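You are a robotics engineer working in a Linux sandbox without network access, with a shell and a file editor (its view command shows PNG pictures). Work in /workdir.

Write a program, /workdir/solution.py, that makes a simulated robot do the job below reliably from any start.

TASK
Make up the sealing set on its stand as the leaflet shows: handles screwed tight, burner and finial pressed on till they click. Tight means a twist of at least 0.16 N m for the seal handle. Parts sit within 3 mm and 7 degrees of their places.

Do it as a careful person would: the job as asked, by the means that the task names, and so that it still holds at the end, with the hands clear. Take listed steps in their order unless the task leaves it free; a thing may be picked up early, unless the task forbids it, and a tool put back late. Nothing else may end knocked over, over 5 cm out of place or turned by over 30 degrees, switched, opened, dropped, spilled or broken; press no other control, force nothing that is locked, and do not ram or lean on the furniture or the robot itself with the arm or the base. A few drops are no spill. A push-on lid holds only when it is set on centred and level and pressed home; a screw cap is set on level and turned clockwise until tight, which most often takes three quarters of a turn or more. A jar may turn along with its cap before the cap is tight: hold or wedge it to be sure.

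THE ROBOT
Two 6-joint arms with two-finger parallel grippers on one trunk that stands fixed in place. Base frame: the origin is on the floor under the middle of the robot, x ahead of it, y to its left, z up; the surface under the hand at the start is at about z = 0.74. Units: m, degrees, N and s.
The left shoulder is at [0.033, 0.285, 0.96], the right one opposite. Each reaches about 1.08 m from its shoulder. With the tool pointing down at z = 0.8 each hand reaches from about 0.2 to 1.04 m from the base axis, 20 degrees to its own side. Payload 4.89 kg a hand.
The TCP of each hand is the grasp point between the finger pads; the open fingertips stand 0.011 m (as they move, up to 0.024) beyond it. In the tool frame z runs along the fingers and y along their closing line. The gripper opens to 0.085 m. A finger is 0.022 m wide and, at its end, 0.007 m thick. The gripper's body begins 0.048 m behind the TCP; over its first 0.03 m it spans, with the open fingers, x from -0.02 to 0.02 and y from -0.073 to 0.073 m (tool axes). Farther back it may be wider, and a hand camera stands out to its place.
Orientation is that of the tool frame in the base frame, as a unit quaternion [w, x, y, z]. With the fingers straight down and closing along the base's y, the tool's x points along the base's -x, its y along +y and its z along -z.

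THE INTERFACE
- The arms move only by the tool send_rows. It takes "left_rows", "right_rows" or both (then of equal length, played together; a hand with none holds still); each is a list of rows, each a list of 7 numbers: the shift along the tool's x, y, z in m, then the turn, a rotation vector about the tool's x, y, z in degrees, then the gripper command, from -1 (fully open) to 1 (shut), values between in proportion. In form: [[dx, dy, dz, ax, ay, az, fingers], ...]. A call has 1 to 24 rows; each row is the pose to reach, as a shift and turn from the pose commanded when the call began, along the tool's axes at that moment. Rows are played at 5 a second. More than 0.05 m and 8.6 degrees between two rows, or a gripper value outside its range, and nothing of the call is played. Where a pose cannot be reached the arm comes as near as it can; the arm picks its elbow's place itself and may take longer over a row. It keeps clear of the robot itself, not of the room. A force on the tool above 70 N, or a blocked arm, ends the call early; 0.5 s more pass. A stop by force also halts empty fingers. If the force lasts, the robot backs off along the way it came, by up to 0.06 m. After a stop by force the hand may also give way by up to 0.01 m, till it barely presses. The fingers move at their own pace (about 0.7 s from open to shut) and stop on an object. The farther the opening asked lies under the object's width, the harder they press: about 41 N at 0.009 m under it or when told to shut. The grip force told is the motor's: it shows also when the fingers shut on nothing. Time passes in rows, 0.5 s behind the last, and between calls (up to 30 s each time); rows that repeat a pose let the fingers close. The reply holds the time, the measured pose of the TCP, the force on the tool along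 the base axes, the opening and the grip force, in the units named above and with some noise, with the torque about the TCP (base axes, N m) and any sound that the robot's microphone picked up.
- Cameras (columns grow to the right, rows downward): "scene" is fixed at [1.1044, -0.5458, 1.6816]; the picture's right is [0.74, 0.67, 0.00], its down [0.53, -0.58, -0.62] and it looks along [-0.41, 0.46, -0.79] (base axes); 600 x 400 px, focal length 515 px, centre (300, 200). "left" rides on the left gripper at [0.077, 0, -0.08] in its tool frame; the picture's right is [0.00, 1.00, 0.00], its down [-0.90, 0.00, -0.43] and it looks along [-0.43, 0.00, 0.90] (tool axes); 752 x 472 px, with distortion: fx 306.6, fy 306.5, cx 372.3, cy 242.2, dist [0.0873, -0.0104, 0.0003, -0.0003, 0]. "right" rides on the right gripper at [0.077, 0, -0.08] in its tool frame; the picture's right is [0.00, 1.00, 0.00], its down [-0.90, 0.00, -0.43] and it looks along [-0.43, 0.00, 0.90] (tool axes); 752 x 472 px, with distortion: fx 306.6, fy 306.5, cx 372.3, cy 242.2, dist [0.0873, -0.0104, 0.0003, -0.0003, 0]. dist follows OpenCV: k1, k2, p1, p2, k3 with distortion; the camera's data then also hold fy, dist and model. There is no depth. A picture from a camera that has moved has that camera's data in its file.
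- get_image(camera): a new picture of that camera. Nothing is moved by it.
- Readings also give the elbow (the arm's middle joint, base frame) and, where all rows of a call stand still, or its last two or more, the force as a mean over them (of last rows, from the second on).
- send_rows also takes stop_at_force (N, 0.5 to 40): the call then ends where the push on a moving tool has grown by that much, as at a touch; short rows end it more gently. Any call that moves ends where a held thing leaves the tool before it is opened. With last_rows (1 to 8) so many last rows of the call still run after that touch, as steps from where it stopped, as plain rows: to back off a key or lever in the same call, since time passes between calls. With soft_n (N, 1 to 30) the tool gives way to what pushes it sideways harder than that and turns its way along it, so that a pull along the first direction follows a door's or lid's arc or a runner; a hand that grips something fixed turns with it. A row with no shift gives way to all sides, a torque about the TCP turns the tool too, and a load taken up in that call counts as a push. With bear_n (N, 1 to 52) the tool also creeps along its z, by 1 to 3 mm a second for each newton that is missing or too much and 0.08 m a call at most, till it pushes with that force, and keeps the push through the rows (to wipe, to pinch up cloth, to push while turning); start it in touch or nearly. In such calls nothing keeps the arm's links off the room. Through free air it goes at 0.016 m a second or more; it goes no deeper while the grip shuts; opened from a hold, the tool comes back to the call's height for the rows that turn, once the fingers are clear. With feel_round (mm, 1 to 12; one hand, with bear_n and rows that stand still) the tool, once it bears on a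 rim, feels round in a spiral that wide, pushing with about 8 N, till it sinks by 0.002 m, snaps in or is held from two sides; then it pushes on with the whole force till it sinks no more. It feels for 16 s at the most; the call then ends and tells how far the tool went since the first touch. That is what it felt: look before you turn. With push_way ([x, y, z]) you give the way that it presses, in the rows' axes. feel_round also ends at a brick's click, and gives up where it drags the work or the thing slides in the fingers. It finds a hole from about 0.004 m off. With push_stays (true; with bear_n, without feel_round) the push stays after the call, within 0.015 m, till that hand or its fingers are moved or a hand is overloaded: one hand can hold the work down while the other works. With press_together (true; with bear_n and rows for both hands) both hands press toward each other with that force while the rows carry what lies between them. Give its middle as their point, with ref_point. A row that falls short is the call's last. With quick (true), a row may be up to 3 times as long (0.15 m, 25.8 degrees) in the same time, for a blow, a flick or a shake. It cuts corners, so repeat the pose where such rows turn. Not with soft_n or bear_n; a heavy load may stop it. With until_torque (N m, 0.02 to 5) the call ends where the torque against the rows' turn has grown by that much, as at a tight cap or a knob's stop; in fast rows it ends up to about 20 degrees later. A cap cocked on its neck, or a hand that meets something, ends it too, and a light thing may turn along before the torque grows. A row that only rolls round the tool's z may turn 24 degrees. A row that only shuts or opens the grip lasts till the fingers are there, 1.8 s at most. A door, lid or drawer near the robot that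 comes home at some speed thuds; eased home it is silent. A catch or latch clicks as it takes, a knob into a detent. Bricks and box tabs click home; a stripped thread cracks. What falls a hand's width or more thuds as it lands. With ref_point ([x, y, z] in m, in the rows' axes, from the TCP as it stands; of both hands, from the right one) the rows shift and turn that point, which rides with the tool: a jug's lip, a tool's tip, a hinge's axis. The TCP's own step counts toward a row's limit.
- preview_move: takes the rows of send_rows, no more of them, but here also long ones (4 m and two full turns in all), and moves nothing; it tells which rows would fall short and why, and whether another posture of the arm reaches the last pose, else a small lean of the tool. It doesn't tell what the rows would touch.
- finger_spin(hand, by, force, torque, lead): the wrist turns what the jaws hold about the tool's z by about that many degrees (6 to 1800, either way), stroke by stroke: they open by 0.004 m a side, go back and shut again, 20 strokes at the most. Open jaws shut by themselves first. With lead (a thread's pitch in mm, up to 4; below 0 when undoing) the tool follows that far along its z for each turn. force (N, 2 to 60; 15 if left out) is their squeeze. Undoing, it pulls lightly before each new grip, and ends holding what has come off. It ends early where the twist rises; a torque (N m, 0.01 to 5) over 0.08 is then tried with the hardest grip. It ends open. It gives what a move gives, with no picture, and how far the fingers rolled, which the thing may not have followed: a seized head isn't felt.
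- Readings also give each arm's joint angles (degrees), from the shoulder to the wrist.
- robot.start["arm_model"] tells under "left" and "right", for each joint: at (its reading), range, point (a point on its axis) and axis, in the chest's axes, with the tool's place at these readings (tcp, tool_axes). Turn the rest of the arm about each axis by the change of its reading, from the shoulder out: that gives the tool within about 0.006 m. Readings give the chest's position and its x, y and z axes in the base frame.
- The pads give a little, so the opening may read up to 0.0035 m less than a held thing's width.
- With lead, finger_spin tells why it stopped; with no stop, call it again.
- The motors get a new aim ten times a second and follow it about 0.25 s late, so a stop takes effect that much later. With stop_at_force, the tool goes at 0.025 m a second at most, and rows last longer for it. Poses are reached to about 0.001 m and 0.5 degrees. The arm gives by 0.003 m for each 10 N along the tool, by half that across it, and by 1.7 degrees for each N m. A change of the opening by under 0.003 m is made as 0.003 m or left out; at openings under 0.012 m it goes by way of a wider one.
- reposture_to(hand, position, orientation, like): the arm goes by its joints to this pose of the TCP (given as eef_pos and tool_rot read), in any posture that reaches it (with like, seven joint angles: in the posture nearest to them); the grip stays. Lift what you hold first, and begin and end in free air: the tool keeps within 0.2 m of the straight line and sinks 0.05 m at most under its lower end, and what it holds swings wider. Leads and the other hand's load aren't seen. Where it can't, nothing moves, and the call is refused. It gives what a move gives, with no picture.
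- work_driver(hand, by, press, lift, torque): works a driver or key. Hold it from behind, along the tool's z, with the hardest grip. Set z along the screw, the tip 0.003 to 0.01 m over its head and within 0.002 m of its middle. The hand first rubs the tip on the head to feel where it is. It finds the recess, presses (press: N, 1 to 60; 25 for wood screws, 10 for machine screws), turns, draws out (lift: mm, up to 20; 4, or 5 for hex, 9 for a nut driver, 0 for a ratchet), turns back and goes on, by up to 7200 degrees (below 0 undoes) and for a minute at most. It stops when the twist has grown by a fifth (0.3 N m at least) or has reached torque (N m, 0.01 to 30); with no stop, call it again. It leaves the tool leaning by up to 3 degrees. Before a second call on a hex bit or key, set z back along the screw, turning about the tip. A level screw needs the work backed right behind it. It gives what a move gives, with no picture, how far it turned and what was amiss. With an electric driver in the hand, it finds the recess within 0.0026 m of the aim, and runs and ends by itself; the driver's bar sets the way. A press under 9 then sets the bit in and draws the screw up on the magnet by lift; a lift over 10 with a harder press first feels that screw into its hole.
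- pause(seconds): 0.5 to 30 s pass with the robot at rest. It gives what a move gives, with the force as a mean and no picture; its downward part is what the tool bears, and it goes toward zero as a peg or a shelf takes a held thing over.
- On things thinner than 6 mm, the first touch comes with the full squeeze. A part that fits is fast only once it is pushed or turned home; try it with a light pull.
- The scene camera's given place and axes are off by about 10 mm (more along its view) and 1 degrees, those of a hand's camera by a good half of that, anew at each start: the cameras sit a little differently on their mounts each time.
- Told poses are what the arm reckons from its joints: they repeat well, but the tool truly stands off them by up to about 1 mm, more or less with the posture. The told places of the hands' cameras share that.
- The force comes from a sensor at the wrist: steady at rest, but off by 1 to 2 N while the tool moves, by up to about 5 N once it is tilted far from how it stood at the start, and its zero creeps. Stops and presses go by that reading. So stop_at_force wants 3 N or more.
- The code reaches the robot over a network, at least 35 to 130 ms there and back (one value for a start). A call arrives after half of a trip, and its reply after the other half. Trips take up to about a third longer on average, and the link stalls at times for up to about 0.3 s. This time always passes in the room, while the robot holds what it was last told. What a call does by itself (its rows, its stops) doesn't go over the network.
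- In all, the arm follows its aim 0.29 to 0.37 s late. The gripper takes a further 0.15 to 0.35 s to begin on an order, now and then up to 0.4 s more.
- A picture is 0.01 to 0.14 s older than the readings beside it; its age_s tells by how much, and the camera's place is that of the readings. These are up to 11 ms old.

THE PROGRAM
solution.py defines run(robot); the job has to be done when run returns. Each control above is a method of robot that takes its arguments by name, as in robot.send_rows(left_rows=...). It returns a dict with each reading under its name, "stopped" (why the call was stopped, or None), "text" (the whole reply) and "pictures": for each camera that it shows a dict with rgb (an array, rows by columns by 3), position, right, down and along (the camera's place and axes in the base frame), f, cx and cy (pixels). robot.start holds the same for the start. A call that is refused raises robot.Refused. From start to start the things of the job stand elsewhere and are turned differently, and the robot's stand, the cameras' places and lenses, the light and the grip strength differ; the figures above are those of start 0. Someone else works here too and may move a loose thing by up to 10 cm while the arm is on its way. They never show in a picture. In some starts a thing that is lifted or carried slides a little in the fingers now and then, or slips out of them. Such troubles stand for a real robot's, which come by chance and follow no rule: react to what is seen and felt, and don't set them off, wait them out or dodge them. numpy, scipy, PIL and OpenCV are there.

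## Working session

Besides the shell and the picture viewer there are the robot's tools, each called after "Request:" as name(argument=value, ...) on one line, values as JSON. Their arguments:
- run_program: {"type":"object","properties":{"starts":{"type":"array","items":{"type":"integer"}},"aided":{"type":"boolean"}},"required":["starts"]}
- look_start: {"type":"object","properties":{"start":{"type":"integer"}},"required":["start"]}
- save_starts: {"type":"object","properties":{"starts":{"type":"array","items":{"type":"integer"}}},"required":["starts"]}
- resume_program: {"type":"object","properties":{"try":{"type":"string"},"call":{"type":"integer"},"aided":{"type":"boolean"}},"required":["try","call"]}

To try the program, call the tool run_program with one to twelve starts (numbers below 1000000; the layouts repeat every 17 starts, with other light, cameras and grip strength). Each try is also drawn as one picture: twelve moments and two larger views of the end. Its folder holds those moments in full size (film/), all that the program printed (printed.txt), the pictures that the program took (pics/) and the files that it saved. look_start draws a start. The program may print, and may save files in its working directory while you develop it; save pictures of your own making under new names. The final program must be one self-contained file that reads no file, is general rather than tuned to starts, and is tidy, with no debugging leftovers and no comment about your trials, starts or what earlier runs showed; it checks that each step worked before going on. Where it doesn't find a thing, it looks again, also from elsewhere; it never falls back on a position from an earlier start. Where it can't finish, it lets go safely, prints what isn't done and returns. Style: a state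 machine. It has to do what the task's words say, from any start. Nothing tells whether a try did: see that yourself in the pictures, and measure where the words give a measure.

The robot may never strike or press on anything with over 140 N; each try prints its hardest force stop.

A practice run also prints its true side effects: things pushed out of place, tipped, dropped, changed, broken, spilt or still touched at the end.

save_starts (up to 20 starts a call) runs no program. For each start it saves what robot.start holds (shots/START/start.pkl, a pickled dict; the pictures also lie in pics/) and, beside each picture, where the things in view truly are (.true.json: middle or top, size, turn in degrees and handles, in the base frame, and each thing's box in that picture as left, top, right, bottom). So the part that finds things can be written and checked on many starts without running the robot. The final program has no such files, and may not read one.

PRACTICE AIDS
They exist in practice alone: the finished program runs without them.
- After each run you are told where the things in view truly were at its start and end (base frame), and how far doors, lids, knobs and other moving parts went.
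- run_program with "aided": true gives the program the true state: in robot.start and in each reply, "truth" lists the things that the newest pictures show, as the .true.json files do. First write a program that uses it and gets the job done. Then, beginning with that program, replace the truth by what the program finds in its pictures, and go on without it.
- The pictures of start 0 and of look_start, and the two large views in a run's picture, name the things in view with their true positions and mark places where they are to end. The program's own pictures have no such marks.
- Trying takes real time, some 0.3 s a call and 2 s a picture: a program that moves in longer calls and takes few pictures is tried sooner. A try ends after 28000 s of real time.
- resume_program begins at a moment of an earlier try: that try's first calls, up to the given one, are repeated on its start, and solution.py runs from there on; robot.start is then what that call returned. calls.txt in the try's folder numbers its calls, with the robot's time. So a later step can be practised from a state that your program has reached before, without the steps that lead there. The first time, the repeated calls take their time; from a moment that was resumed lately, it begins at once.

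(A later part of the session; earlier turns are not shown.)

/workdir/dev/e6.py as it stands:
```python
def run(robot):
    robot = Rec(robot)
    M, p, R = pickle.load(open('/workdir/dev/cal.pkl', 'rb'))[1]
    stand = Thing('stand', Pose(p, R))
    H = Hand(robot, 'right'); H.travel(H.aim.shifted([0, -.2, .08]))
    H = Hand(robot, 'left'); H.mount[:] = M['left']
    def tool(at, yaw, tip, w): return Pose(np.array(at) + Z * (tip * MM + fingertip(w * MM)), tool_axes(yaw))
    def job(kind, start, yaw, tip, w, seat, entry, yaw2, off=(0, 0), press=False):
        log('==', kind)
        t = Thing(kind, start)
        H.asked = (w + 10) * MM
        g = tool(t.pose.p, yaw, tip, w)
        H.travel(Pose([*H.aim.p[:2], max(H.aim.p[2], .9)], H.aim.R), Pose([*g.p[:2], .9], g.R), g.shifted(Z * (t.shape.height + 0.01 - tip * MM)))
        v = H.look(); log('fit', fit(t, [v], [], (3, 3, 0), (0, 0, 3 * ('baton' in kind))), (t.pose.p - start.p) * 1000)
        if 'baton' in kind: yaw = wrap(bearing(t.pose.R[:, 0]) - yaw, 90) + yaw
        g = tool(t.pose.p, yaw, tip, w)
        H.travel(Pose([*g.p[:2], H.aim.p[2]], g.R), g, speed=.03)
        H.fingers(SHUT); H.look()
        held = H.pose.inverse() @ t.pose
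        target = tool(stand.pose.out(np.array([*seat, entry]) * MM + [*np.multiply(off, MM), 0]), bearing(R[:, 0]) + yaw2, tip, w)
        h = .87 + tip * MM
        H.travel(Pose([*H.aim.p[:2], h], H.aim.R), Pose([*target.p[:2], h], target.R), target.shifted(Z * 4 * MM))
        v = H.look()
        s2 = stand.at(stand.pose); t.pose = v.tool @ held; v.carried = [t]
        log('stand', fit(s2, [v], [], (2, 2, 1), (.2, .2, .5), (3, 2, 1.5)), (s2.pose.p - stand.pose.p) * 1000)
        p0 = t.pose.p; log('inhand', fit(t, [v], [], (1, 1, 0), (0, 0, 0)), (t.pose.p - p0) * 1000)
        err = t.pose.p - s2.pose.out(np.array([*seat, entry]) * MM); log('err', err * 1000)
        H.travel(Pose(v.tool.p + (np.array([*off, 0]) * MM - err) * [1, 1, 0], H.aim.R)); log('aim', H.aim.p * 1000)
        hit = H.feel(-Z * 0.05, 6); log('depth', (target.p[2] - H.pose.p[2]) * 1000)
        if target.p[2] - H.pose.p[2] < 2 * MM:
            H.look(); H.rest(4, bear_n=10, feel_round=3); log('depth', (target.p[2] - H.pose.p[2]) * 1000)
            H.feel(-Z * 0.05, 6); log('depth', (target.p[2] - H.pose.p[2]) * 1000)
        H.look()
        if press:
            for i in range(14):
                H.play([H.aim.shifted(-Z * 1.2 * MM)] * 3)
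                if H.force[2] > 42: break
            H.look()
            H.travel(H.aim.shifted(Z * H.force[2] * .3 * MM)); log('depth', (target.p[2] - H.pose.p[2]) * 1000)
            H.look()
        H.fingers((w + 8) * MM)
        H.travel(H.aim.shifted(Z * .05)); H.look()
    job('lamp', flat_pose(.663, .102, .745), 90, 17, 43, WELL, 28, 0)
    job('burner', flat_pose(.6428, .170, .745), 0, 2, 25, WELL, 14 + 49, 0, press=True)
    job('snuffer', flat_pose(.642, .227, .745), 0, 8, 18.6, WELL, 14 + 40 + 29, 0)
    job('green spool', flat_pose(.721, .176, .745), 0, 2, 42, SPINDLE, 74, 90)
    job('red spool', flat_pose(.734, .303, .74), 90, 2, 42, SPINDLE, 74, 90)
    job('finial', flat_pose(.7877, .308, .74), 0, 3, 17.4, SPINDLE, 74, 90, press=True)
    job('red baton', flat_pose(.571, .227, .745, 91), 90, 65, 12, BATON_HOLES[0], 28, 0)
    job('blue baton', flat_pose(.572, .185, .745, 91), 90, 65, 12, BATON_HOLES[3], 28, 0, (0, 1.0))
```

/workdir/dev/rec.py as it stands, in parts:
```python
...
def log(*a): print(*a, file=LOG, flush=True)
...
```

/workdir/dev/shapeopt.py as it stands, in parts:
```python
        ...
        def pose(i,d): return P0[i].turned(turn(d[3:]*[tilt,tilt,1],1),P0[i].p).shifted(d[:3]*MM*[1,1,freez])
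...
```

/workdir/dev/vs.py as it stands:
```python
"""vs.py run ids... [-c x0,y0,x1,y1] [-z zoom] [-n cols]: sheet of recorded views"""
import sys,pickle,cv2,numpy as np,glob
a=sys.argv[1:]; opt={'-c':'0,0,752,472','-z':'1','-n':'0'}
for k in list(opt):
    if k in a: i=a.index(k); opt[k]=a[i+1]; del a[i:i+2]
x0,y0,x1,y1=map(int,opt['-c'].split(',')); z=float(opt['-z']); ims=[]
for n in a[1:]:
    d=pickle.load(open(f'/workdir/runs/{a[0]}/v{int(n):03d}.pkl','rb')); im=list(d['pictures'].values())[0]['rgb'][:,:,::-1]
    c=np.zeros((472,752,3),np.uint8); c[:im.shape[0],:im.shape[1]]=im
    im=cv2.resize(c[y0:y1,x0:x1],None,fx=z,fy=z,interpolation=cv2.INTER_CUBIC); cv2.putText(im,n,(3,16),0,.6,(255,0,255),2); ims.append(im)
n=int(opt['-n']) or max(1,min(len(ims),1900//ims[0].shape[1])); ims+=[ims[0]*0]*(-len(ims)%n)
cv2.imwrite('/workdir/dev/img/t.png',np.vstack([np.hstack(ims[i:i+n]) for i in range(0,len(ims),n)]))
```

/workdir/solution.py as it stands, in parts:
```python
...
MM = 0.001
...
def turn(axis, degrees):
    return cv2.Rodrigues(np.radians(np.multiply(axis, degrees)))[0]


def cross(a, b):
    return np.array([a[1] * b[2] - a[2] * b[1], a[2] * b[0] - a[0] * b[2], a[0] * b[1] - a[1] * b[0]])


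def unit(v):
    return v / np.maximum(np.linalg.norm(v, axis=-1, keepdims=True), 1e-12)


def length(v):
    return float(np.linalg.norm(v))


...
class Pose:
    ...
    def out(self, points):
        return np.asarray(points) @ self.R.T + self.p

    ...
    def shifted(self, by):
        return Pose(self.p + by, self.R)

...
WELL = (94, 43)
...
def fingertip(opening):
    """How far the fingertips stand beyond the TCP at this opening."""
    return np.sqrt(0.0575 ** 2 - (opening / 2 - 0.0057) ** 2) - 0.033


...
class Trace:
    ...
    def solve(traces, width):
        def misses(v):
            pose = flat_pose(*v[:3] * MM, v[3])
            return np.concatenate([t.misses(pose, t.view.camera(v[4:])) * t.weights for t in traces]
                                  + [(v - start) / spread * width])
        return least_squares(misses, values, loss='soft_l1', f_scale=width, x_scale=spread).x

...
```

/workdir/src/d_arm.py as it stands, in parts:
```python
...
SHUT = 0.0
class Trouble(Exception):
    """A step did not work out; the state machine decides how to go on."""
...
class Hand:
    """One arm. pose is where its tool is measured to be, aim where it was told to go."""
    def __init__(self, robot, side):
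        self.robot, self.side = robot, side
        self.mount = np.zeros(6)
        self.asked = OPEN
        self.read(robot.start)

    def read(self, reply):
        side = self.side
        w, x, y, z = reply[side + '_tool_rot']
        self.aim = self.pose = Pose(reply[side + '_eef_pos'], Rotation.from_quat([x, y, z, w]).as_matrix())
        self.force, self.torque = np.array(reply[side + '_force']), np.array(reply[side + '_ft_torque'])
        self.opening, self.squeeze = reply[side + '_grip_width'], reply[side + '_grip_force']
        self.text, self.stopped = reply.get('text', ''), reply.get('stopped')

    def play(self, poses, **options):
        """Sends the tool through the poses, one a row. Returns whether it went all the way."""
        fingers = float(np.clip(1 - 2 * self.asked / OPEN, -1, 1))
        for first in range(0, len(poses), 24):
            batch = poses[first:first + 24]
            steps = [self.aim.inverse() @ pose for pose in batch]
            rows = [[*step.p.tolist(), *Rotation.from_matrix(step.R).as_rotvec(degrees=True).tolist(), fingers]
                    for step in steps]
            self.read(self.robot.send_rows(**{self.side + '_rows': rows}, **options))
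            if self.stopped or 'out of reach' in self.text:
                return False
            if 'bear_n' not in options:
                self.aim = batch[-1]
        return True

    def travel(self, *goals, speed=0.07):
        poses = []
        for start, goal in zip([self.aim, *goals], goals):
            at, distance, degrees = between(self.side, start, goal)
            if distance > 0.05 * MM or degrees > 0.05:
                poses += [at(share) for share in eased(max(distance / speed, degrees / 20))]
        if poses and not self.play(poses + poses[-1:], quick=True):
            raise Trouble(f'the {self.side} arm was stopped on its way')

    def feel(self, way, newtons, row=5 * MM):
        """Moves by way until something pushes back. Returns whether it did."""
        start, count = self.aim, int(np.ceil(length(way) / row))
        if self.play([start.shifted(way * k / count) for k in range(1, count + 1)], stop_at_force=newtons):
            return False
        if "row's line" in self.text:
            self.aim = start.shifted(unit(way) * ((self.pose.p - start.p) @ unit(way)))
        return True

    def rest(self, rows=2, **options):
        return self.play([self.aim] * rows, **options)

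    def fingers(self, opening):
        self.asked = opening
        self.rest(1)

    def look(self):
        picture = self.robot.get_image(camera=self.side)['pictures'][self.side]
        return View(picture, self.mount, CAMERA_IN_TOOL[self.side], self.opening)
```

```bash
cd /workdir; grep -v -e picture -e " q p=" runs/011*/log.txt | sed -e 's/stopped in row [0-9]* (left hand): //; s/the force on the tool changed by as much.*got/TOUCH/; s/send_r l //; s/ T=[^]]*]//' | cut -c1-220
```

```text
== lamp
fit (0.8623500466346741, 211) [-0.62 -0.43  0.  ]
#5 t=9.0 1 {} p=[662.2 101.7 784.7] F=[0.2, 0.0, 0.5] w=43.7/49.7
stand (0.9923664331436157, 131) [0.1  0.68 0.13]
inhand (0.745338499546051, 204) [-0.    0.28  0.  ]
err [ 0.42 -0.07  3.95]
aim [770.82 -48.49 811.63]
#10 t=15.8 10 {'stop_at_force': 6} p=[770.7 -48.  793.7] F=[-0.3, -0.1, 0.8] w=43.7/49.7 TOUCH
depth 13.563520885067849
#12 t=17.6 1 {} p=[770.7 -48.  793.7] F=[-0.5, 0.1, 0.7] w=51.2/0.1
== burner
fit (0.9117788672447205, 138) [0.03 0.58 0.  ]
#18 t=26.1 1 {} p=[642.7 170.7 771.7] F=[0.3, 0.2, 0.7] w=26.0/51.1
stand (0.9165215492248535, 159) [-0.19  0.5   0.09]
inhand (0.8510725498199463, 135) [-0.31  0.33  0.  ]
err [-0.21  0.09  3.37]
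aim [770.84 -48.66 833.03]
#23 t=32.2 10 {'stop_at_force': 6} p=[770.6 -48.6 821.9] F=[0.2, 0.0, 1.2] w=26.0/51.3 TOUCH
depth 7.17340132524924
#25 t=33.6 3 {} p=[770.7 -48.6 821.9] F=[0.3, -0.2, 3.2] w=26.0/51.2
#26 t=34.9 3 {} p=[770.7 -48.7 821.9] F=[-0.3, 0.1, 4.9] w=26.0/51.1
#27 t=36.2 3 {} p=[770.8 -48.6 821.9] F=[-1.2, 1.0, 8.2] w=26.0/50.8
#28 t=37.5 3 {} p=[770.9 -48.6 821.8] F=[-1.5, 1.3, 10.2] w=26.0/50.8
#29 t=38.8 3 {} p=[771.  -48.6 821.8] F=[-2.2, 1.4, 12.2] w=26.0/51.2
#30 t=40.1 3 {} p=[771.1 -48.6 821.8] F=[-2.5, 1.6, 13.9] w=26.0/50.9
#31 t=41.4 3 {} p=[771.  -48.5 821.8] F=[-0.4, 0.0, 15.2] w=26.0/51.0
#32 t=42.8 3 {} p=[771.1 -48.6 821.8] F=[-3.1, 1.7, 17.5] w=26.0/51.4
#33 t=44.1 3 {} p=[771.  -48.5 821.7] F=[-1.6, 0.4, 20.6] w=26.0/51.2
#34 t=45.4 3 {} p=[771.1 -48.5 821.7] F=[-2.0, 0.7, 22.5] w=26.0/50.8
#35 t=46.7 3 {} p=[771.1 -48.3 821.4] F=[-2.0, 0.8, 23.3] w=26.0/50.9
#36 t=48.0 3 {} p=[771.3 -48.3 819.9] F=[-1.9, 0.8, 23.5] w=26.0/51.3
#37 t=49.3 3 {} p=[771.4 -48.6 818.4] F=[-1.9, 0.7, 22.1] w=26.0/50.9
#38 t=50.6 3 {} p=[771.7 -48.3 817.6] F=[-1.9, 0.5, 22.8] w=26.0/50.8
depth 11.373401325249223
#42 t=53.7 1 {} p=[771.4 -48.1 817.7] F=[0.0, -0.1, 0.4] w=32.8/0.1
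== snuffer
fit (0.7499173283576965, 66) [-0.1   0.55  0.  ]
#48 t=61.7 1 {} p=[641.6 227.6 777. ] F=[-0.2, 0.1, 0.3] w=18.8/51.2
stand (0.8945654630661011, 194) [ 0.01  0.92 -0.03]
inhand (0.8636363744735718, 66) [-0.25  0.3   0.  ]
err [-0.05 -0.41  4.74]
aim [770.81 -47.96 859.55]
#53 t=68.3 10 {'stop_at_force': 6} p=[770.4 -47.3 841.2] F=[-0.1, -0.2, 1.3] w=18.8/50.4 TOUCH
depth 14.164097753021965
#55 t=69.7 1 {} p=[770.3 -47.3 841.2] F=[-0.3, -0.3, 0.3] w=26.9/0.0
== green spool
fit (0.9714285731315613, 175) [-0.1   0.57  0.  ]
#61 t=78.0 1 {} p=[720.7 177.1 769.2] F=[0.5, 0.4, 0.8] w=40.9/49.7
stand (0.9651817083358765, 180) [-0.16  0.62 -0.18]
inhand (0.8227018117904663, 174) [-0.63 -0.08  0.  ]
err [0.12 0.01 4.48]
aim [ 765.27 -133.64  842.56]
#66 t=84.4 10 {'stop_at_force': 6} p=[ 765.4 -133.8  829.8] F=[-0.1, -1.0, 0.2] w=40.9/50.3 TOUCH
depth 8.603973258738629
#68 t=85.8 1 {} p=[ 765.3 -132.8  829.4] F=[0.3, -0.1, -0.1] w=50.7/0.1
== red spool
fit (1.0, 174) [-0.67  0.02  0.  ]
#74 t=94.7 1 {} p=[732.8 303.3 764.1] F=[0.0, 0.1, -0.1] w=38.1/50.8
stand (0.9602272510528564, 176) [-0.08  0.66 -0.29]
inhand (0.7352074980735779, 174) [-0.62  0.12  0.  ]
err [ 0.12 -0.    4.  ]
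aim [ 765.24 -133.39  841.9 ]
#79 t=101.7 10 {'stop_at_force': 6} p=[ 765.4 -133.6  818.9] F=[0.1, -0.8, -0.2] w=38.1/51.2 TOUCH
depth 19.50397325873865
#81 t=103.1 1 {} p=[ 764.5 -133.   819. ] F=[0.2, -0.7, -0.2] w=50.1/0.0
== finial
fit (0.8901162147521973, 73) [ 0.37 -0.13  0.  ]
#87 t=111.6 1 {} p=[787.7 308.3 767.6] F=[0.1, -0.4, 0.8] w=17.6/50.5
stand (0.9897959232330322, 196) [-0.19  0.5  -0.23]
inhand (0.6608377695083618, 73) [-0.55  0.5   0.  ]
err [-0.41  0.87  4.26]
aim [ 765.33 -134.66  845.7 ]
#92 t=118.3 10 {'stop_at_force': 6} p=[ 765.4 -134.7  833.6] F=[0.4, -0.1, 0.6] w=17.6/50.9 TOUCH
depth 7.7985898586631075
#94 t=119.8 3 {} p=[ 765.4 -134.7  833.6] F=[0.6, 0.2, 2.2] w=17.6/50.5
#95 t=121.1 3 {} p=[ 765.4 -134.7  833.6] F=[0.3, 0.5, 4.2] w=17.6/50.9
#96 t=122.4 3 {} p=[ 765.5 -134.8  833.5] F=[0.1, 0.4, 6.1] w=17.6/50.7
#97 t=123.7 3 {} p=[ 765.8 -134.9  833.5] F=[0.2, 0.7, 9.1] w=17.6/51.1
#98 t=125.0 3 {} p=[ 765.6 -134.8  833.5] F=[0.7, 0.1, 10.9] w=17.6/50.9
#99 t=126.5 3 {} p=[ 765.8 -134.9  833.4] F=[1.0, 0.1, 12.5] w=17.6/50.8
#100 t=127.8 3 {} p=[ 765.7 -134.8  833.4] F=[0.4, 0.3, 14.0] w=17.6/50.6
#101 t=129.1 3 {} p=[ 765.7 -134.8  833.4] F=[0.1, 0.5, 15.9] w=17.6/51.3
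#102 t=130.4 3 {} p=[ 765.7 -134.8  832.9] F=[-0.4, 0.7, 18.7] w=17.6/50.7
#103 t=131.8 3 {} p=[ 765.7 -135.   832.5] F=[-0.6, 0.7, 18.6] w=17.6/50.6
#104 t=133.1 3 {} p=[ 765.4 -134.8  830.7] F=[-2.2, 1.1, 18.9] w=17.6/51.0 heard: snap
#105 t=134.4 3 {} p=[ 765.4 -134.7  830.6] F=[-2.7, -0.3, 20.5] w=17.6/51.0
#106 t=135.7 3 {} p=[ 765.4 -134.7  830.4] F=[-3.1, -0.1, 22.0] w=17.6/50.7
#107 t=137.1 3 {} p=[ 765.2 -134.9  830. ] F=[-3.2, 0.0, 22.8] w=17.6/50.3
depth 11.398589858663154
#111 t=140.1 1 {} p=[ 765.2 -135.   829.9] F=[0.4, -0.3, -0.3] w=26.0/0.0
== red baton
fit (0.582524299621582, 103) [-0.49 -0.24  0.  ]
#117 t=148.2 1 {} p=[570.2 227.4 834.2] F=[0.5, -0.6, 0.6] w=12.0/50.3
stand (0.9665871262550354, 134) [0.18 0.72 0.04]
inhand (0.5785428881645203, 103) [-0.59 -0.07  0.  ]
err [-1.98 -0.7   3.66]
aim [ 579.26 -142.18  860.98]
#122 t=154.4 10 {'stop_at_force': 6} p=[ 579.2 -142.   855.5] F=[0.6, -0.3, -0.2] w=12.0/51.0 TOUCH
depth 1.9761214456335274
#124 t=172.7 4 {'bear_n': 10, 'feel_round': 3} p=[ 579.9 -144.   842.9] F=[-2.1, 4.7, 8.4] w=12.0/50.2 the left tool went since the first touch: [0.0008, -0.0016, 0.0]
depth 14.576121445633582
#125 t=173.8 10 {'stop_at_force': 6} p=[ 580.1 -144.4  842.9] F=[-1.1, 2.0, 0.7] w=12.0/51.1 TOUCH
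depth 14.576121445633582
#127 t=175.2 1 {} p=[ 580.3 -145.2  843. ] F=[0.1, 0.1, -0.1] w=20.7/0.0
== blue baton
fit (0.6460627913475037, 96) [-1.37 -0.27  0.  ]
#133 t=182.7 1 {} p=[566.  182.5 841.5] F=[0.2, -0.7, 21.1] w=27.7/36.7
```

```bash
cd /workdir; tail -12 runs/011*/log.txt | cut -c1-260;  python dev/vs.py 011_start1 24 39 44 57 62 64 67 70 75 77 80 83 93 108 115 120 123 126 131 134 -c 250,120,500,400 -z 1.5
```

```text
#126 picture left
#127 t=175.2 send_r l 1 {} p=[ 580.3 -145.2  843. ] F=[0.1, 0.1, -0.1] T=[0.02, 0.04, -0.01] w=20.7/0.0
#128 t=176.5 send_r l 3 q p=[ 579.7 -144.5  892.4] F=[0.0, 0.0, -0.5] T=[-0.01, 0.01, -0.01] w=20.7/0.1
#129 picture left
== blue baton
#130 t=179.5 send_r l 11 q p=[565.2 184.2 867.4] F=[0.6, 0.2, -0.2] T=[-0.02, 0.12, 0.0] w=20.7/0.1
#131 picture left
fit (0.6460627913475037, 96) [-1.37 -0.27  0.  ]
#132 t=181.3 send_r l 5 q p=[566.  182.5 841.5] F=[0.3, -0.6, 21.6] T=[0.16, 0.0, 0.02] w=27.7/21.0
#133 t=182.7 send_r l 1 {} p=[566.  182.5 841.5] F=[0.2, -0.7, 21.1] T=[0.17, 0.01, 0.03] w=27.7/36.7
#134 picture left
#135 t=183.9 send_r l 15 q p=[563.9 183.5 917.1] F=[0.3, 0.5, -0.2] T=[-0.07, 0.07, 0.0] w=27.7/36.9 stopped in row 3 (left hand): the held thing left the tool; the commanded pose is now the measured one
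```

View /workdir/dev/img/t.png

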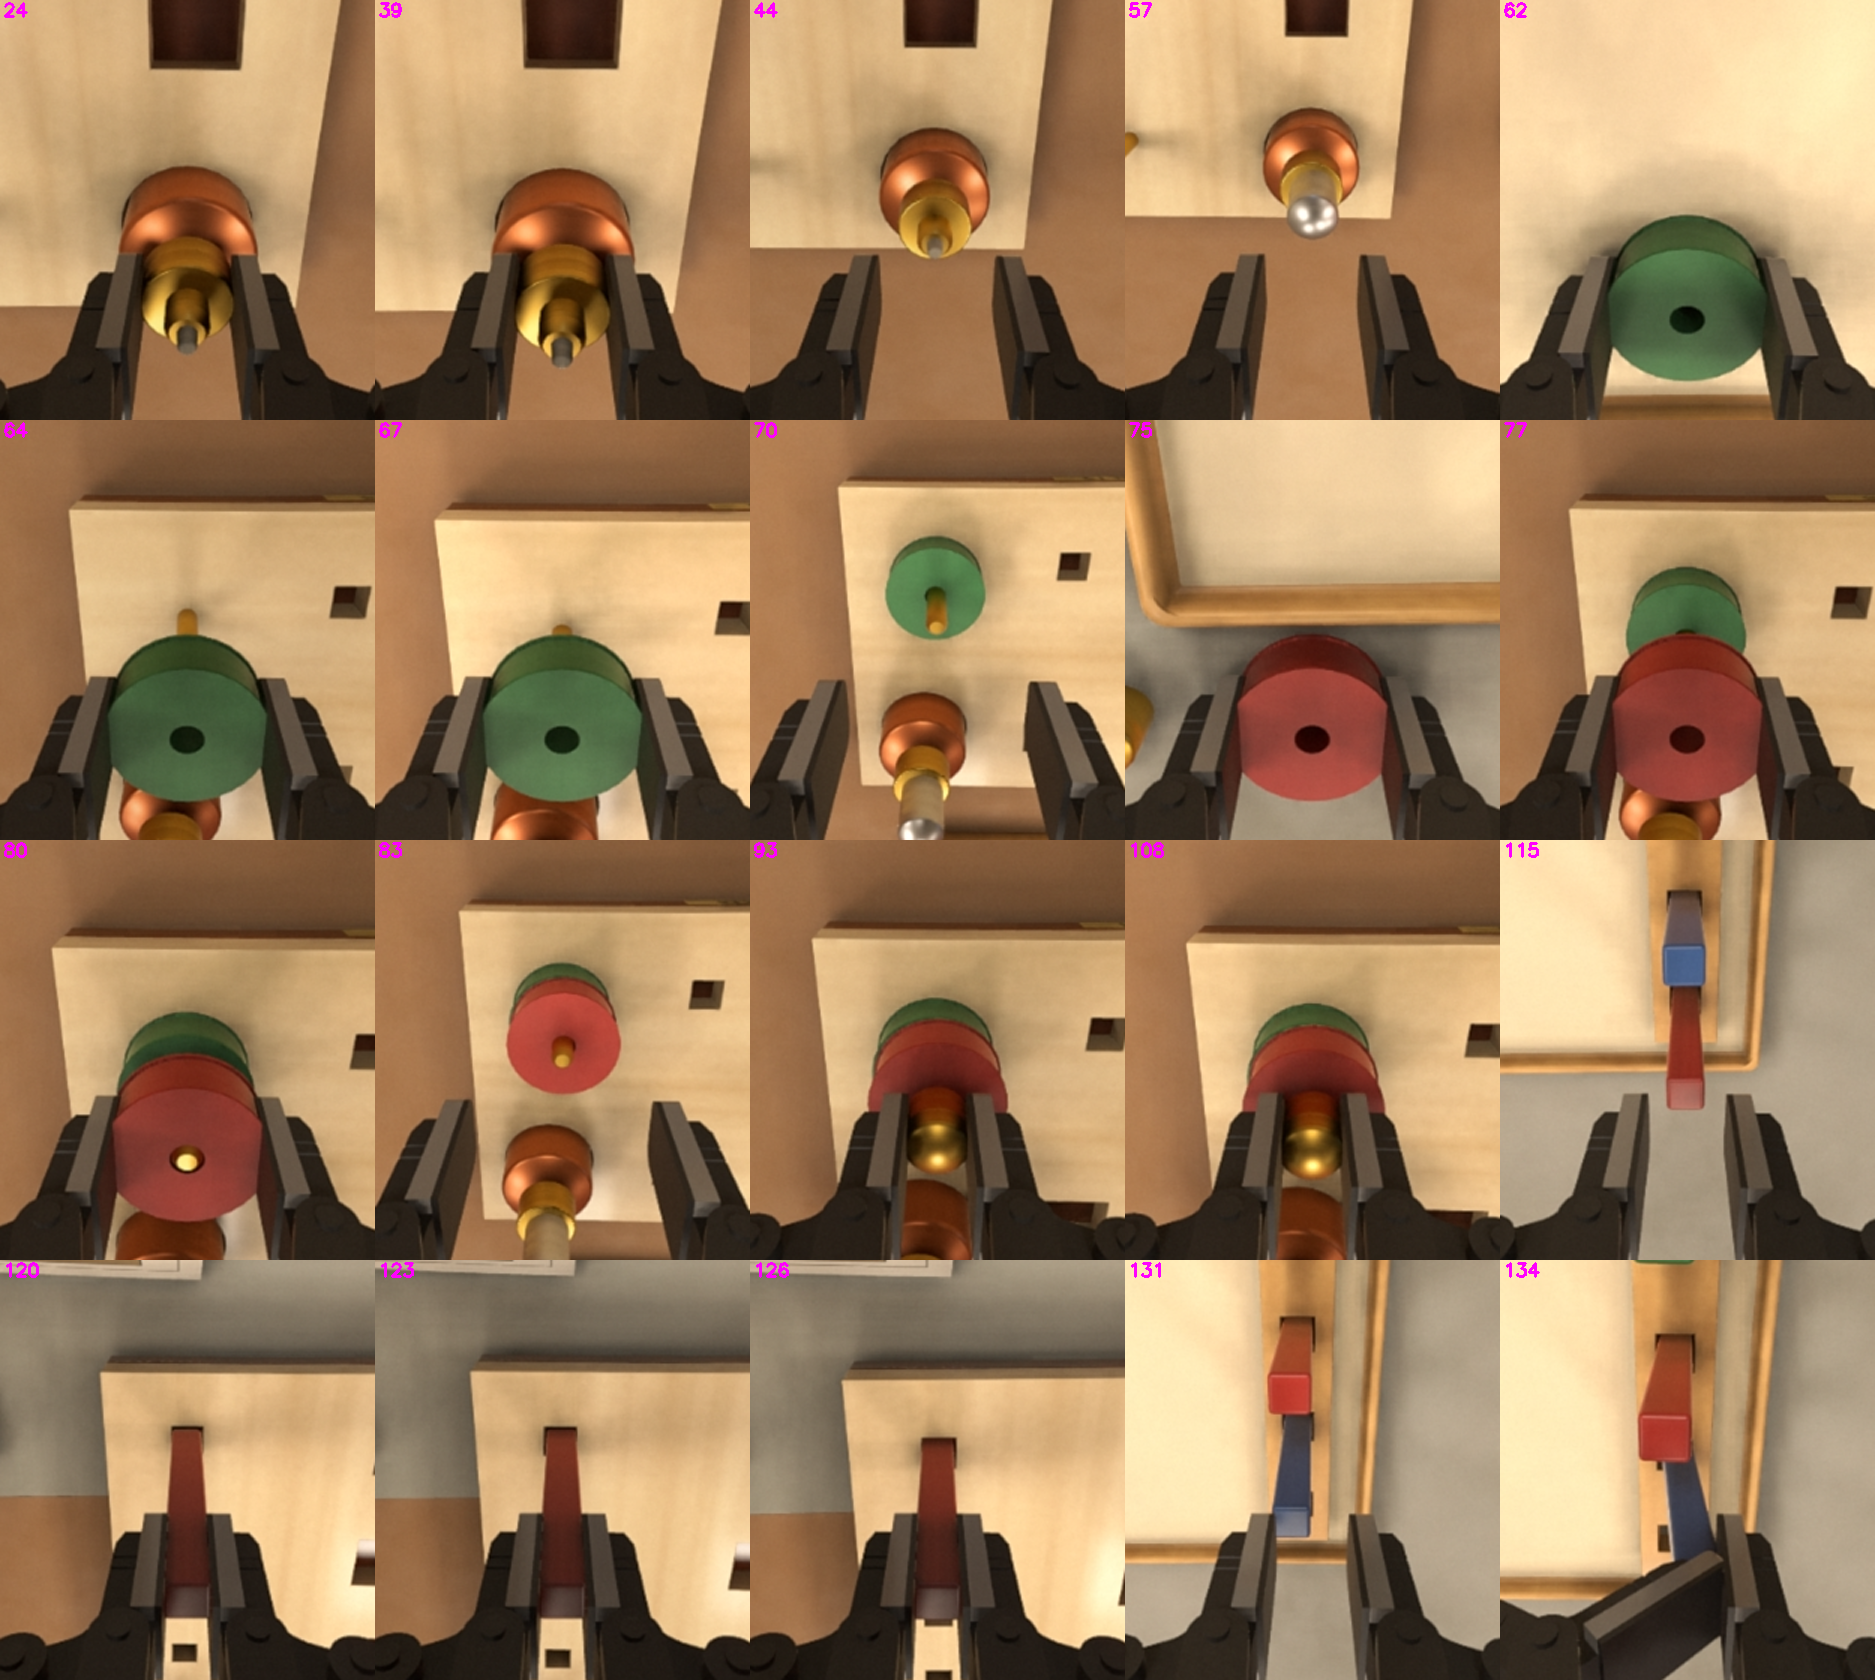

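```bash
cd /workdir
python - <<'E'
s=open('/workdir/src/d_arm.py').read()
s=s.replace('''        self.aim = self.pose = Pose(''','''        self.pose = Pose(''')
s=s.replace('''        self.read(robot.start)

''','''        self.read(robot.start)
        self.lose_aim()

''')
s=s.replace('''    def play(self, poses''','''    def lose_aim(self):
        self.aim, self.doubt = self.pose, np.diag([1.5 * MM] * 3 + [0.02] * 3) ** 2

    def move_aim(self, pose):
        """Rows are relative to the aim, so an error in its turn grows into an error of place along the way."""
        growth = np.eye(6)
        growth[:3, 3:] = np.cross(np.eye(3), pose.p - self.aim.p).T
        self.aim, self.doubt = pose, growth @ self.doubt @ growth.T + np.diag([0.03 * MM] * 3 + [1e-4] * 3) ** 2

    def correct_aim(self):
        """In free air the tool stands close to its aim: a Kalman step brings the two together."""
        gap = np.r_[self.pose.p - self.aim.p, Rotation.from_matrix(self.pose.R @ self.aim.R.T).as_rotvec()]
        noise = np.diag([0.5 * MM] * 3 + [0.004] * 3) ** 2
        if gap @ np.linalg.solve(self.doubt + noise, gap) > 40:
            return self.lose_aim()
        gain = self.doubt @ np.linalg.inv(self.doubt + noise)
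        change = gain @ gap
        self.aim = Pose(self.aim.p + change[:3], turn(np.degrees(change[3:]), 1) @ self.aim.R)
        self.doubt -= gain @ self.doubt

    def play(self, poses''')
s=s.replace('''            if self.stopped or 'out of reach' in self.text:
                return False
            if 'bear_n' not in options:
                self.aim = batch[-1]
        return True
''','''            if self.stopped and "row's line" in self.text:
                way = unit(batch[-1].p - self.aim.p)
                self.move_aim(self.aim.shifted(way * ((self.pose.p - self.aim.p) @ way)))
                self.doubt[:3, :3] += np.outer(way, way) * MM ** 2
                return False
            if self.stopped or 'out of reach' in self.text or 'bear_n' in options:
                self.lose_aim()
                return False
            self.move_aim(batch[-1])
        return True
''')
s=s.replace('''        if poses and not self.play(poses + poses[-1:], quick=True):
            raise Trouble(f'the {self.side} arm was stopped on its way')
''','''        if poses:
            if not self.play(poses + poses[-1:], quick=True):
                raise Trouble(f'the {self.side} arm was stopped on its way')
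            self.correct_aim()
''')
a=s.index("    def feel("); b=s.index("    def rest(")
s=s[:a]+'''    def feel(self, way, newtons, row=5 * MM):
        """Moves by way until something pushes back. Returns whether it did."""
        count = max(int(np.ceil(length(way) / row)), 1)
        return not self.play([self.aim.shifted(way * k / count) for k in range(1, count + 1)], stop_at_force=newtons)

'''+s[b:]
open('/workdir/src/d_arm.py','w').write(s)
s=open('/workdir/dev/e6.py').read()
a=s.index("        if press:"); b=s.index("        H.fingers((w + 8) * MM)")
s=s[:a]+s[b:]
s=s.replace("H.travel(H.aim.shifted(Z * .05)); H.look()\n","""H.travel(H.aim.shifted(Z * .05)); H.look()
        if press: push(seat, 74 - 7.8 + 18, 0)
    def push(seat, z, w):
        if w == 0: H.fingers(SHUT)
        else: H.asked = (w + 6) * MM
        g = Pose(stand.pose.out(np.array([*seat, z + 2]) * MM) + Z * fingertip(w * MM), H.aim.R)
        H.travel(g.shifted(Z * .004)); H.feel(-Z * .004, 4)
        if w: H.fingers(SHUT)
        H.look()
        H.feel(-Z * .006, 4, 2 * MM)
        for i in range(12):
            H.play([H.aim.shifted(-Z * 2 * MM)] * 3)
            if H.force[2] > 42: break
        H.look()
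        H.travel(H.aim.shifted(Z * H.force[2] * .5 * MM)); H.fingers((w + 8) * MM)
        H.travel(H.aim.shifted(Z * .05)); H.look()
""")
s=s.replace("    H = Hand(robot, 'right'); H.travel(H.aim.shifted([0, -.2, .08]))\n","")
s=s.replace("        H.look()\n        H.fingers((w + 8)","        if 'spool' in kind:\n            for k in range(3): H.feel(-Z * 0.03, 6); log('depth', (target.p[2] - H.pose.p[2]) * 1000)\n        H.look()\n        H.fingers((w + 8)")
s=s.replace("H.fingers(SHUT); H.look()\n        held","H.fingers(SHUT if kind != 'red spool' else .038); H.look()\n        held")
a=s.index("    job('lamp'"); b=s.index("    job('snuffer'")
s=s[:a]+"    H.asked = .033; push(WELL, 70, 11.6)\n"+s[b:]
s=s[:s.index("    job('red baton'")]
open('/workdir/dev/e6.py','w').write(s)
E
cat src/*.py dev/rec.py dev/e6.py > solution.py
```

```text
(no output)
```

Request:
resume_program(try="011_start1", call=43)

```text
start 1: the program ran to its end; ended at 180 s after 102 calls; force stops 0; side effects: none; picture: runs/012_start1/film.png
truly, at the start (base frame, m): sealing stand middle [0.677, -0.092, 0.777], turned 0.0 degrees; seal die middle [0.744, -0.428, 0.769], turned 97.0 degrees; seal ferrule middle [0.678, -0.429, 0.751], turned 91.0 degrees; seal die middle [0.743, -0.368, 0.769], turned 86.0 degrees; seal ferrule middle [0.677, -0.369, 0.751], turned 91.0 degrees; seal die middle [0.742, -0.308, 0.769], turned 94.0 degrees; seal ferrule middle [0.676, -0.309, 0.751], turned 91.0 degrees; spirit lamp middle [0.663, 0.102, 0.769], turned 93.0 degrees; lamp snuffer middle [0.642, 0.227, 0.758], turned 91.0 degrees; ribbon spool middle [0.721, 0.176, 0.753], turned 91.0 degrees; ribbon spool middle [0.734, 0.303, 0.748], turned 25.0 degrees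; wax baton middle [0.571, 0.227, 0.79], turned 91.0 degrees; wax baton middle [0.573, 0.143, 0.79], turned 91.0 degrees; wax baton middle [0.574, 0.101, 0.79], turned 91.0 degrees; wax baton middle [0.572, 0.185, 0.79], turned 91.0 degrees; seal handle middle [0.61, -0.431, 0.779], turned 91.0 degrees
truly, at the end (base frame, m): sealing stand middle [0.677, -0.092, 0.777], turned 0.0 degrees; seal die middle [0.744, -0.428, 0.769], turned 97.0 degrees; seal ferrule middle [0.678, -0.429, 0.751], turned 91.0 degrees; seal die middle [0.743, -0.368, 0.769], turned 86.0 degrees; seal ferrule middle [0.677, -0.369, 0.751], turned 91.0 degrees; seal die middle [0.742, -0.308, 0.769], turned 94.0 degrees; seal ferrule middle [0.676, -0.309, 0.751], turned 91.0 degrees; spirit lamp middle [0.771, -0.049, 0.778], turned 4.0 degrees; lamp snuffer middle [0.771, -0.049, 0.821], turned 92.0 degrees; ribbon spool middle [0.765, -0.134, 0.776], turned -179.0 degrees; ribbon spool middle [0.765, -0.134, 0.793], turned 23.0 degrees; wax baton middle [0.571, 0.227, 0.79], turned 91.0 degrees; wax baton middle [0.573, 0.143, 0.79], turned 91.0 degrees; wax baton middle [0.572, 0.185, 0.79], turned 91.0 degrees; seal handle middle [0.61, -0.431, 0.779], turned 91.0 degrees; seal handle middle [0.569, -0.255, 0.753], turned 116.0 degrees
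```

```bash
cd /workdir; grep -v -e picture -e " q p=" -e ^stand -e ^fit -e ^inhand runs/012*/log.txt | sed -e 's/stopped in row [0-9]* (left hand): //; s/the force on the tool changed by as much.*got/TOUCH/; s/send_r l //; s/ T=[^]]*]//' | cut -c1-220
```

```text
#2 t=57.2 1 {'stop_at_force': 4} p=[771.6 -49.7 836.5] F=[0.6, 0.3, 0.8] w=17.6/0.0
#3 t=58.5 1 {} p=[771.6 -49.7 836.6] F=[0.3, 0.3, 0.9] w=12.0/51.1
#5 t=59.8 3 {'stop_at_force': 4} p=[771.7 -49.7 836.5] F=[0.4, 0.3, 1.8] w=12.0/50.8 TOUCH
#6 t=61.1 3 {} p=[771.8 -49.8 836.4] F=[0.2, 0.9, 4.4] w=12.0/51.1
#7 t=62.4 3 {} p=[772.  -49.7 836.3] F=[-0.5, 1.4, 8.0] w=12.0/50.4
#8 t=63.7 3 {} p=[772.1 -49.7 836.3] F=[-1.9, 2.0, 11.8] w=12.0/50.4
#9 t=65.0 3 {} p=[772.3 -49.8 836.1] F=[-2.9, 2.4, 15.3] w=12.0/50.6
#10 t=66.3 3 {} p=[772.  -49.8 836.1] F=[-0.5, 2.5, 18.8] w=12.0/51.0
#11 t=67.6 3 {} p=[772.4 -49.8 836. ] F=[-3.7, 3.5, 22.3] w=12.0/50.7
#12 t=68.9 3 {} p=[772.3 -49.9 835.8] F=[-1.6, 3.4, 24.8] w=12.0/50.6
#13 t=70.2 3 {} p=[772.2 -49.9 835.2] F=[-1.8, 3.7, 27.2] w=12.0/50.8
#14 t=71.5 3 {} p=[772.4 -50.1 834.9] F=[-1.8, 3.6, 30.1] w=12.0/51.1
#15 t=72.8 3 {} p=[772.4 -49.5 832.1] F=[-4.7, 5.7, 28.9] w=12.0/50.5 heard: snap
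#16 t=74.1 3 {} p=[772.4 -49.5 832.1] F=[-6.6, 6.4, 33.1] w=12.0/51.1
#17 t=75.5 3 {} p=[772.4 -49.5 832.1] F=[-7.5, 6.9, 36.5] w=12.0/50.6
#20 t=78.6 1 {} p=[772.4 -49.6 832.1] F=[0.2, -0.4, 0.7] w=19.6/0.1
== snuffer
#26 t=86.7 1 {} p=[641.8 227.3 776.5] F=[0.3, -0.5, 0.4] w=18.8/51.4
err [ 0.09 -0.85  4.35]
aim [770.79 -48.69 858.81]
#31 t=93.4 10 {'stop_at_force': 6} p=[770.4 -48.6 839.5] F=[0.7, -0.4, 1.3] w=18.8/50.4 TOUCH
depth 15.864097753021888
#33 t=94.8 1 {} p=[770.4 -48.6 839.5] F=[0.5, 0.0, 0.4] w=26.9/0.0
== green spool
#39 t=103.1 1 {} p=[721.5 176.3 770.2] F=[-0.5, 0.1, 0.8] w=40.9/50.4
err [-0.31 -0.65  3.76]
aim [ 765.46 -133.24  842.82]
#44 t=110.6 10 {'stop_at_force': 6} p=[ 765.4 -133.3  793.1] F=[0.2, 0.1, 1.6] w=40.9/50.5
depth 45.30397325873858
#45 t=111.7 6 {'stop_at_force': 6} p=[ 765.3 -133.3  793.1] F=[-0.2, 0.1, 1.9] w=40.9/50.3 TOUCH
depth 45.30397325873858
#46 t=112.8 6 {'stop_at_force': 6} p=[ 765.3 -133.3  793.1] F=[-0.4, 0.0, 2.1] w=40.9/50.7 TOUCH
depth 45.30397325873858
#47 t=114.0 6 {'stop_at_force': 6} p=[ 765.2 -133.3  793.1] F=[0.0, 0.2, 2.1] w=40.9/49.8 TOUCH
depth 45.30397325873858
#49 t=115.4 1 {} p=[ 765.2 -133.3  793.1] F=[0.3, -0.4, 0.9] w=50.7/0.1
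== red spool
#55 t=123.8 1 {} p=[733.7 303.1 764.5] F=[0.4, -0.5, 0.1] w=38.4/2.8
err [-0.75 -0.9   4.37]
aim [ 765.27 -133.45  842.82]
#60 t=131.4 10 {'stop_at_force': 6} p=[ 765.3 -133.7  807.3] F=[0.3, 0.2, 1.3] w=38.1/1.2 TOUCH
depth 31.10397325873859
#61 t=132.5 6 {'stop_at_force': 6} p=[ 765.2 -133.7  807.3] F=[0.5, 0.4, 1.1] w=38.1/0.8 TOUCH
depth 31.10397325873859
#62 t=133.6 6 {'stop_at_force': 6} p=[ 765.2 -133.6  807.3] F=[0.2, 0.2, 1.6] w=38.1/1.3 TOUCH
depth 31.10397325873859
#63 t=134.7 6 {'stop_at_force': 6} p=[ 765.2 -133.6  807.3] F=[0.0, -0.4, 1.9] w=38.1/0.9 TOUCH
depth 31.10397325873859
#65 t=136.2 1 {} p=[ 765.2 -133.6  807.3] F=[0.5, -0.7, 0.3] w=50.1/0.1
== finial
#71 t=144.8 1 {} p=[787.4 308.5 767. ] F=[0.6, -0.6, -0.2] w=17.6/50.8
err [-0.21  0.59  4.62]
aim [ 765.32 -134.68  845.49]
#76 t=151.7 10 {'stop_at_force': 6} p=[ 765.1 -134.5  832.6] F=[0.7, -0.9, 1.5] w=17.6/50.7 TOUCH
depth 8.798589858663108
#78 t=153.1 1 {} p=[ 765.1 -134.5  832.6] F=[0.6, -0.5, 0.7] w=25.2/0.1
#81 t=156.0 1 {} p=[ 765.5 -134.6  882.1] F=[0.0, 0.2, -0.4] w=0.0/36.5
#83 t=158.2 1 {'stop_at_force': 4} p=[ 765.5 -134.1  850.1] F=[0.3, -0.4, 0.1] w=0.0/36.8
#85 t=159.8 3 {'stop_at_force': 4} p=[ 765.7 -134.   848.4] F=[-0.4, 0.5, 0.8] w=0.0/40.6 TOUCH
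#86 t=161.1 3 {} p=[ 765.8 -134.1  848.3] F=[-0.6, 0.7, 3.4] w=0.0/41.1
#87 t=162.4 3 {} p=[ 766.  -134.2  848.3] F=[-0.8, 0.8, 6.9] w=0.0/41.5
#88 t=163.7 3 {} p=[ 766.2 -134.5  848.2] F=[-0.8, 1.0, 10.2] w=0.0/40.2
#89 t=165.1 3 {} p=[ 766.1 -134.4  848.2] F=[-1.0, 1.0, 12.8] w=0.0/41.2
#90 t=166.3 3 {} p=[ 766.2 -134.4  848.1] F=[-1.2, 1.2, 16.2] w=0.0/41.1
#91 t=167.7 3 {} p=[ 765.7 -134.5  847.1] F=[-3.0, 1.8, 18.4] w=0.0/41.2 heard: snap
#92 t=169.0 3 {} p=[ 765.7 -134.5  847.1] F=[-5.0, 3.6, 22.4] w=0.0/40.0
#93 t=170.3 3 {} p=[ 765.7 -134.5  847.1] F=[-5.8, 3.9, 25.7] w=0.0/41.0
#94 t=171.6 3 {} p=[ 765.7 -134.5  847.1] F=[-6.4, 4.7, 28.9] w=0.0/41.1
#95 t=172.9 3 {} p=[ 765.7 -134.5  847.1] F=[-7.4, 5.1, 32.5] w=0.0/40.8
#96 t=174.2 3 {} p=[ 765.8 -134.5  847.1] F=[-8.1, 5.7, 35.9] w=0.0/41.4
#97 t=175.5 3 {} p=[ 765.8 -134.5  847.1] F=[-8.6, 6.4, 39.1] w=0.0/40.7
#100 t=178.7 1 {} p=[ 765.9 -134.5  847.2] F=[-0.3, 0.3, 0.3] w=8.1/0.0
```

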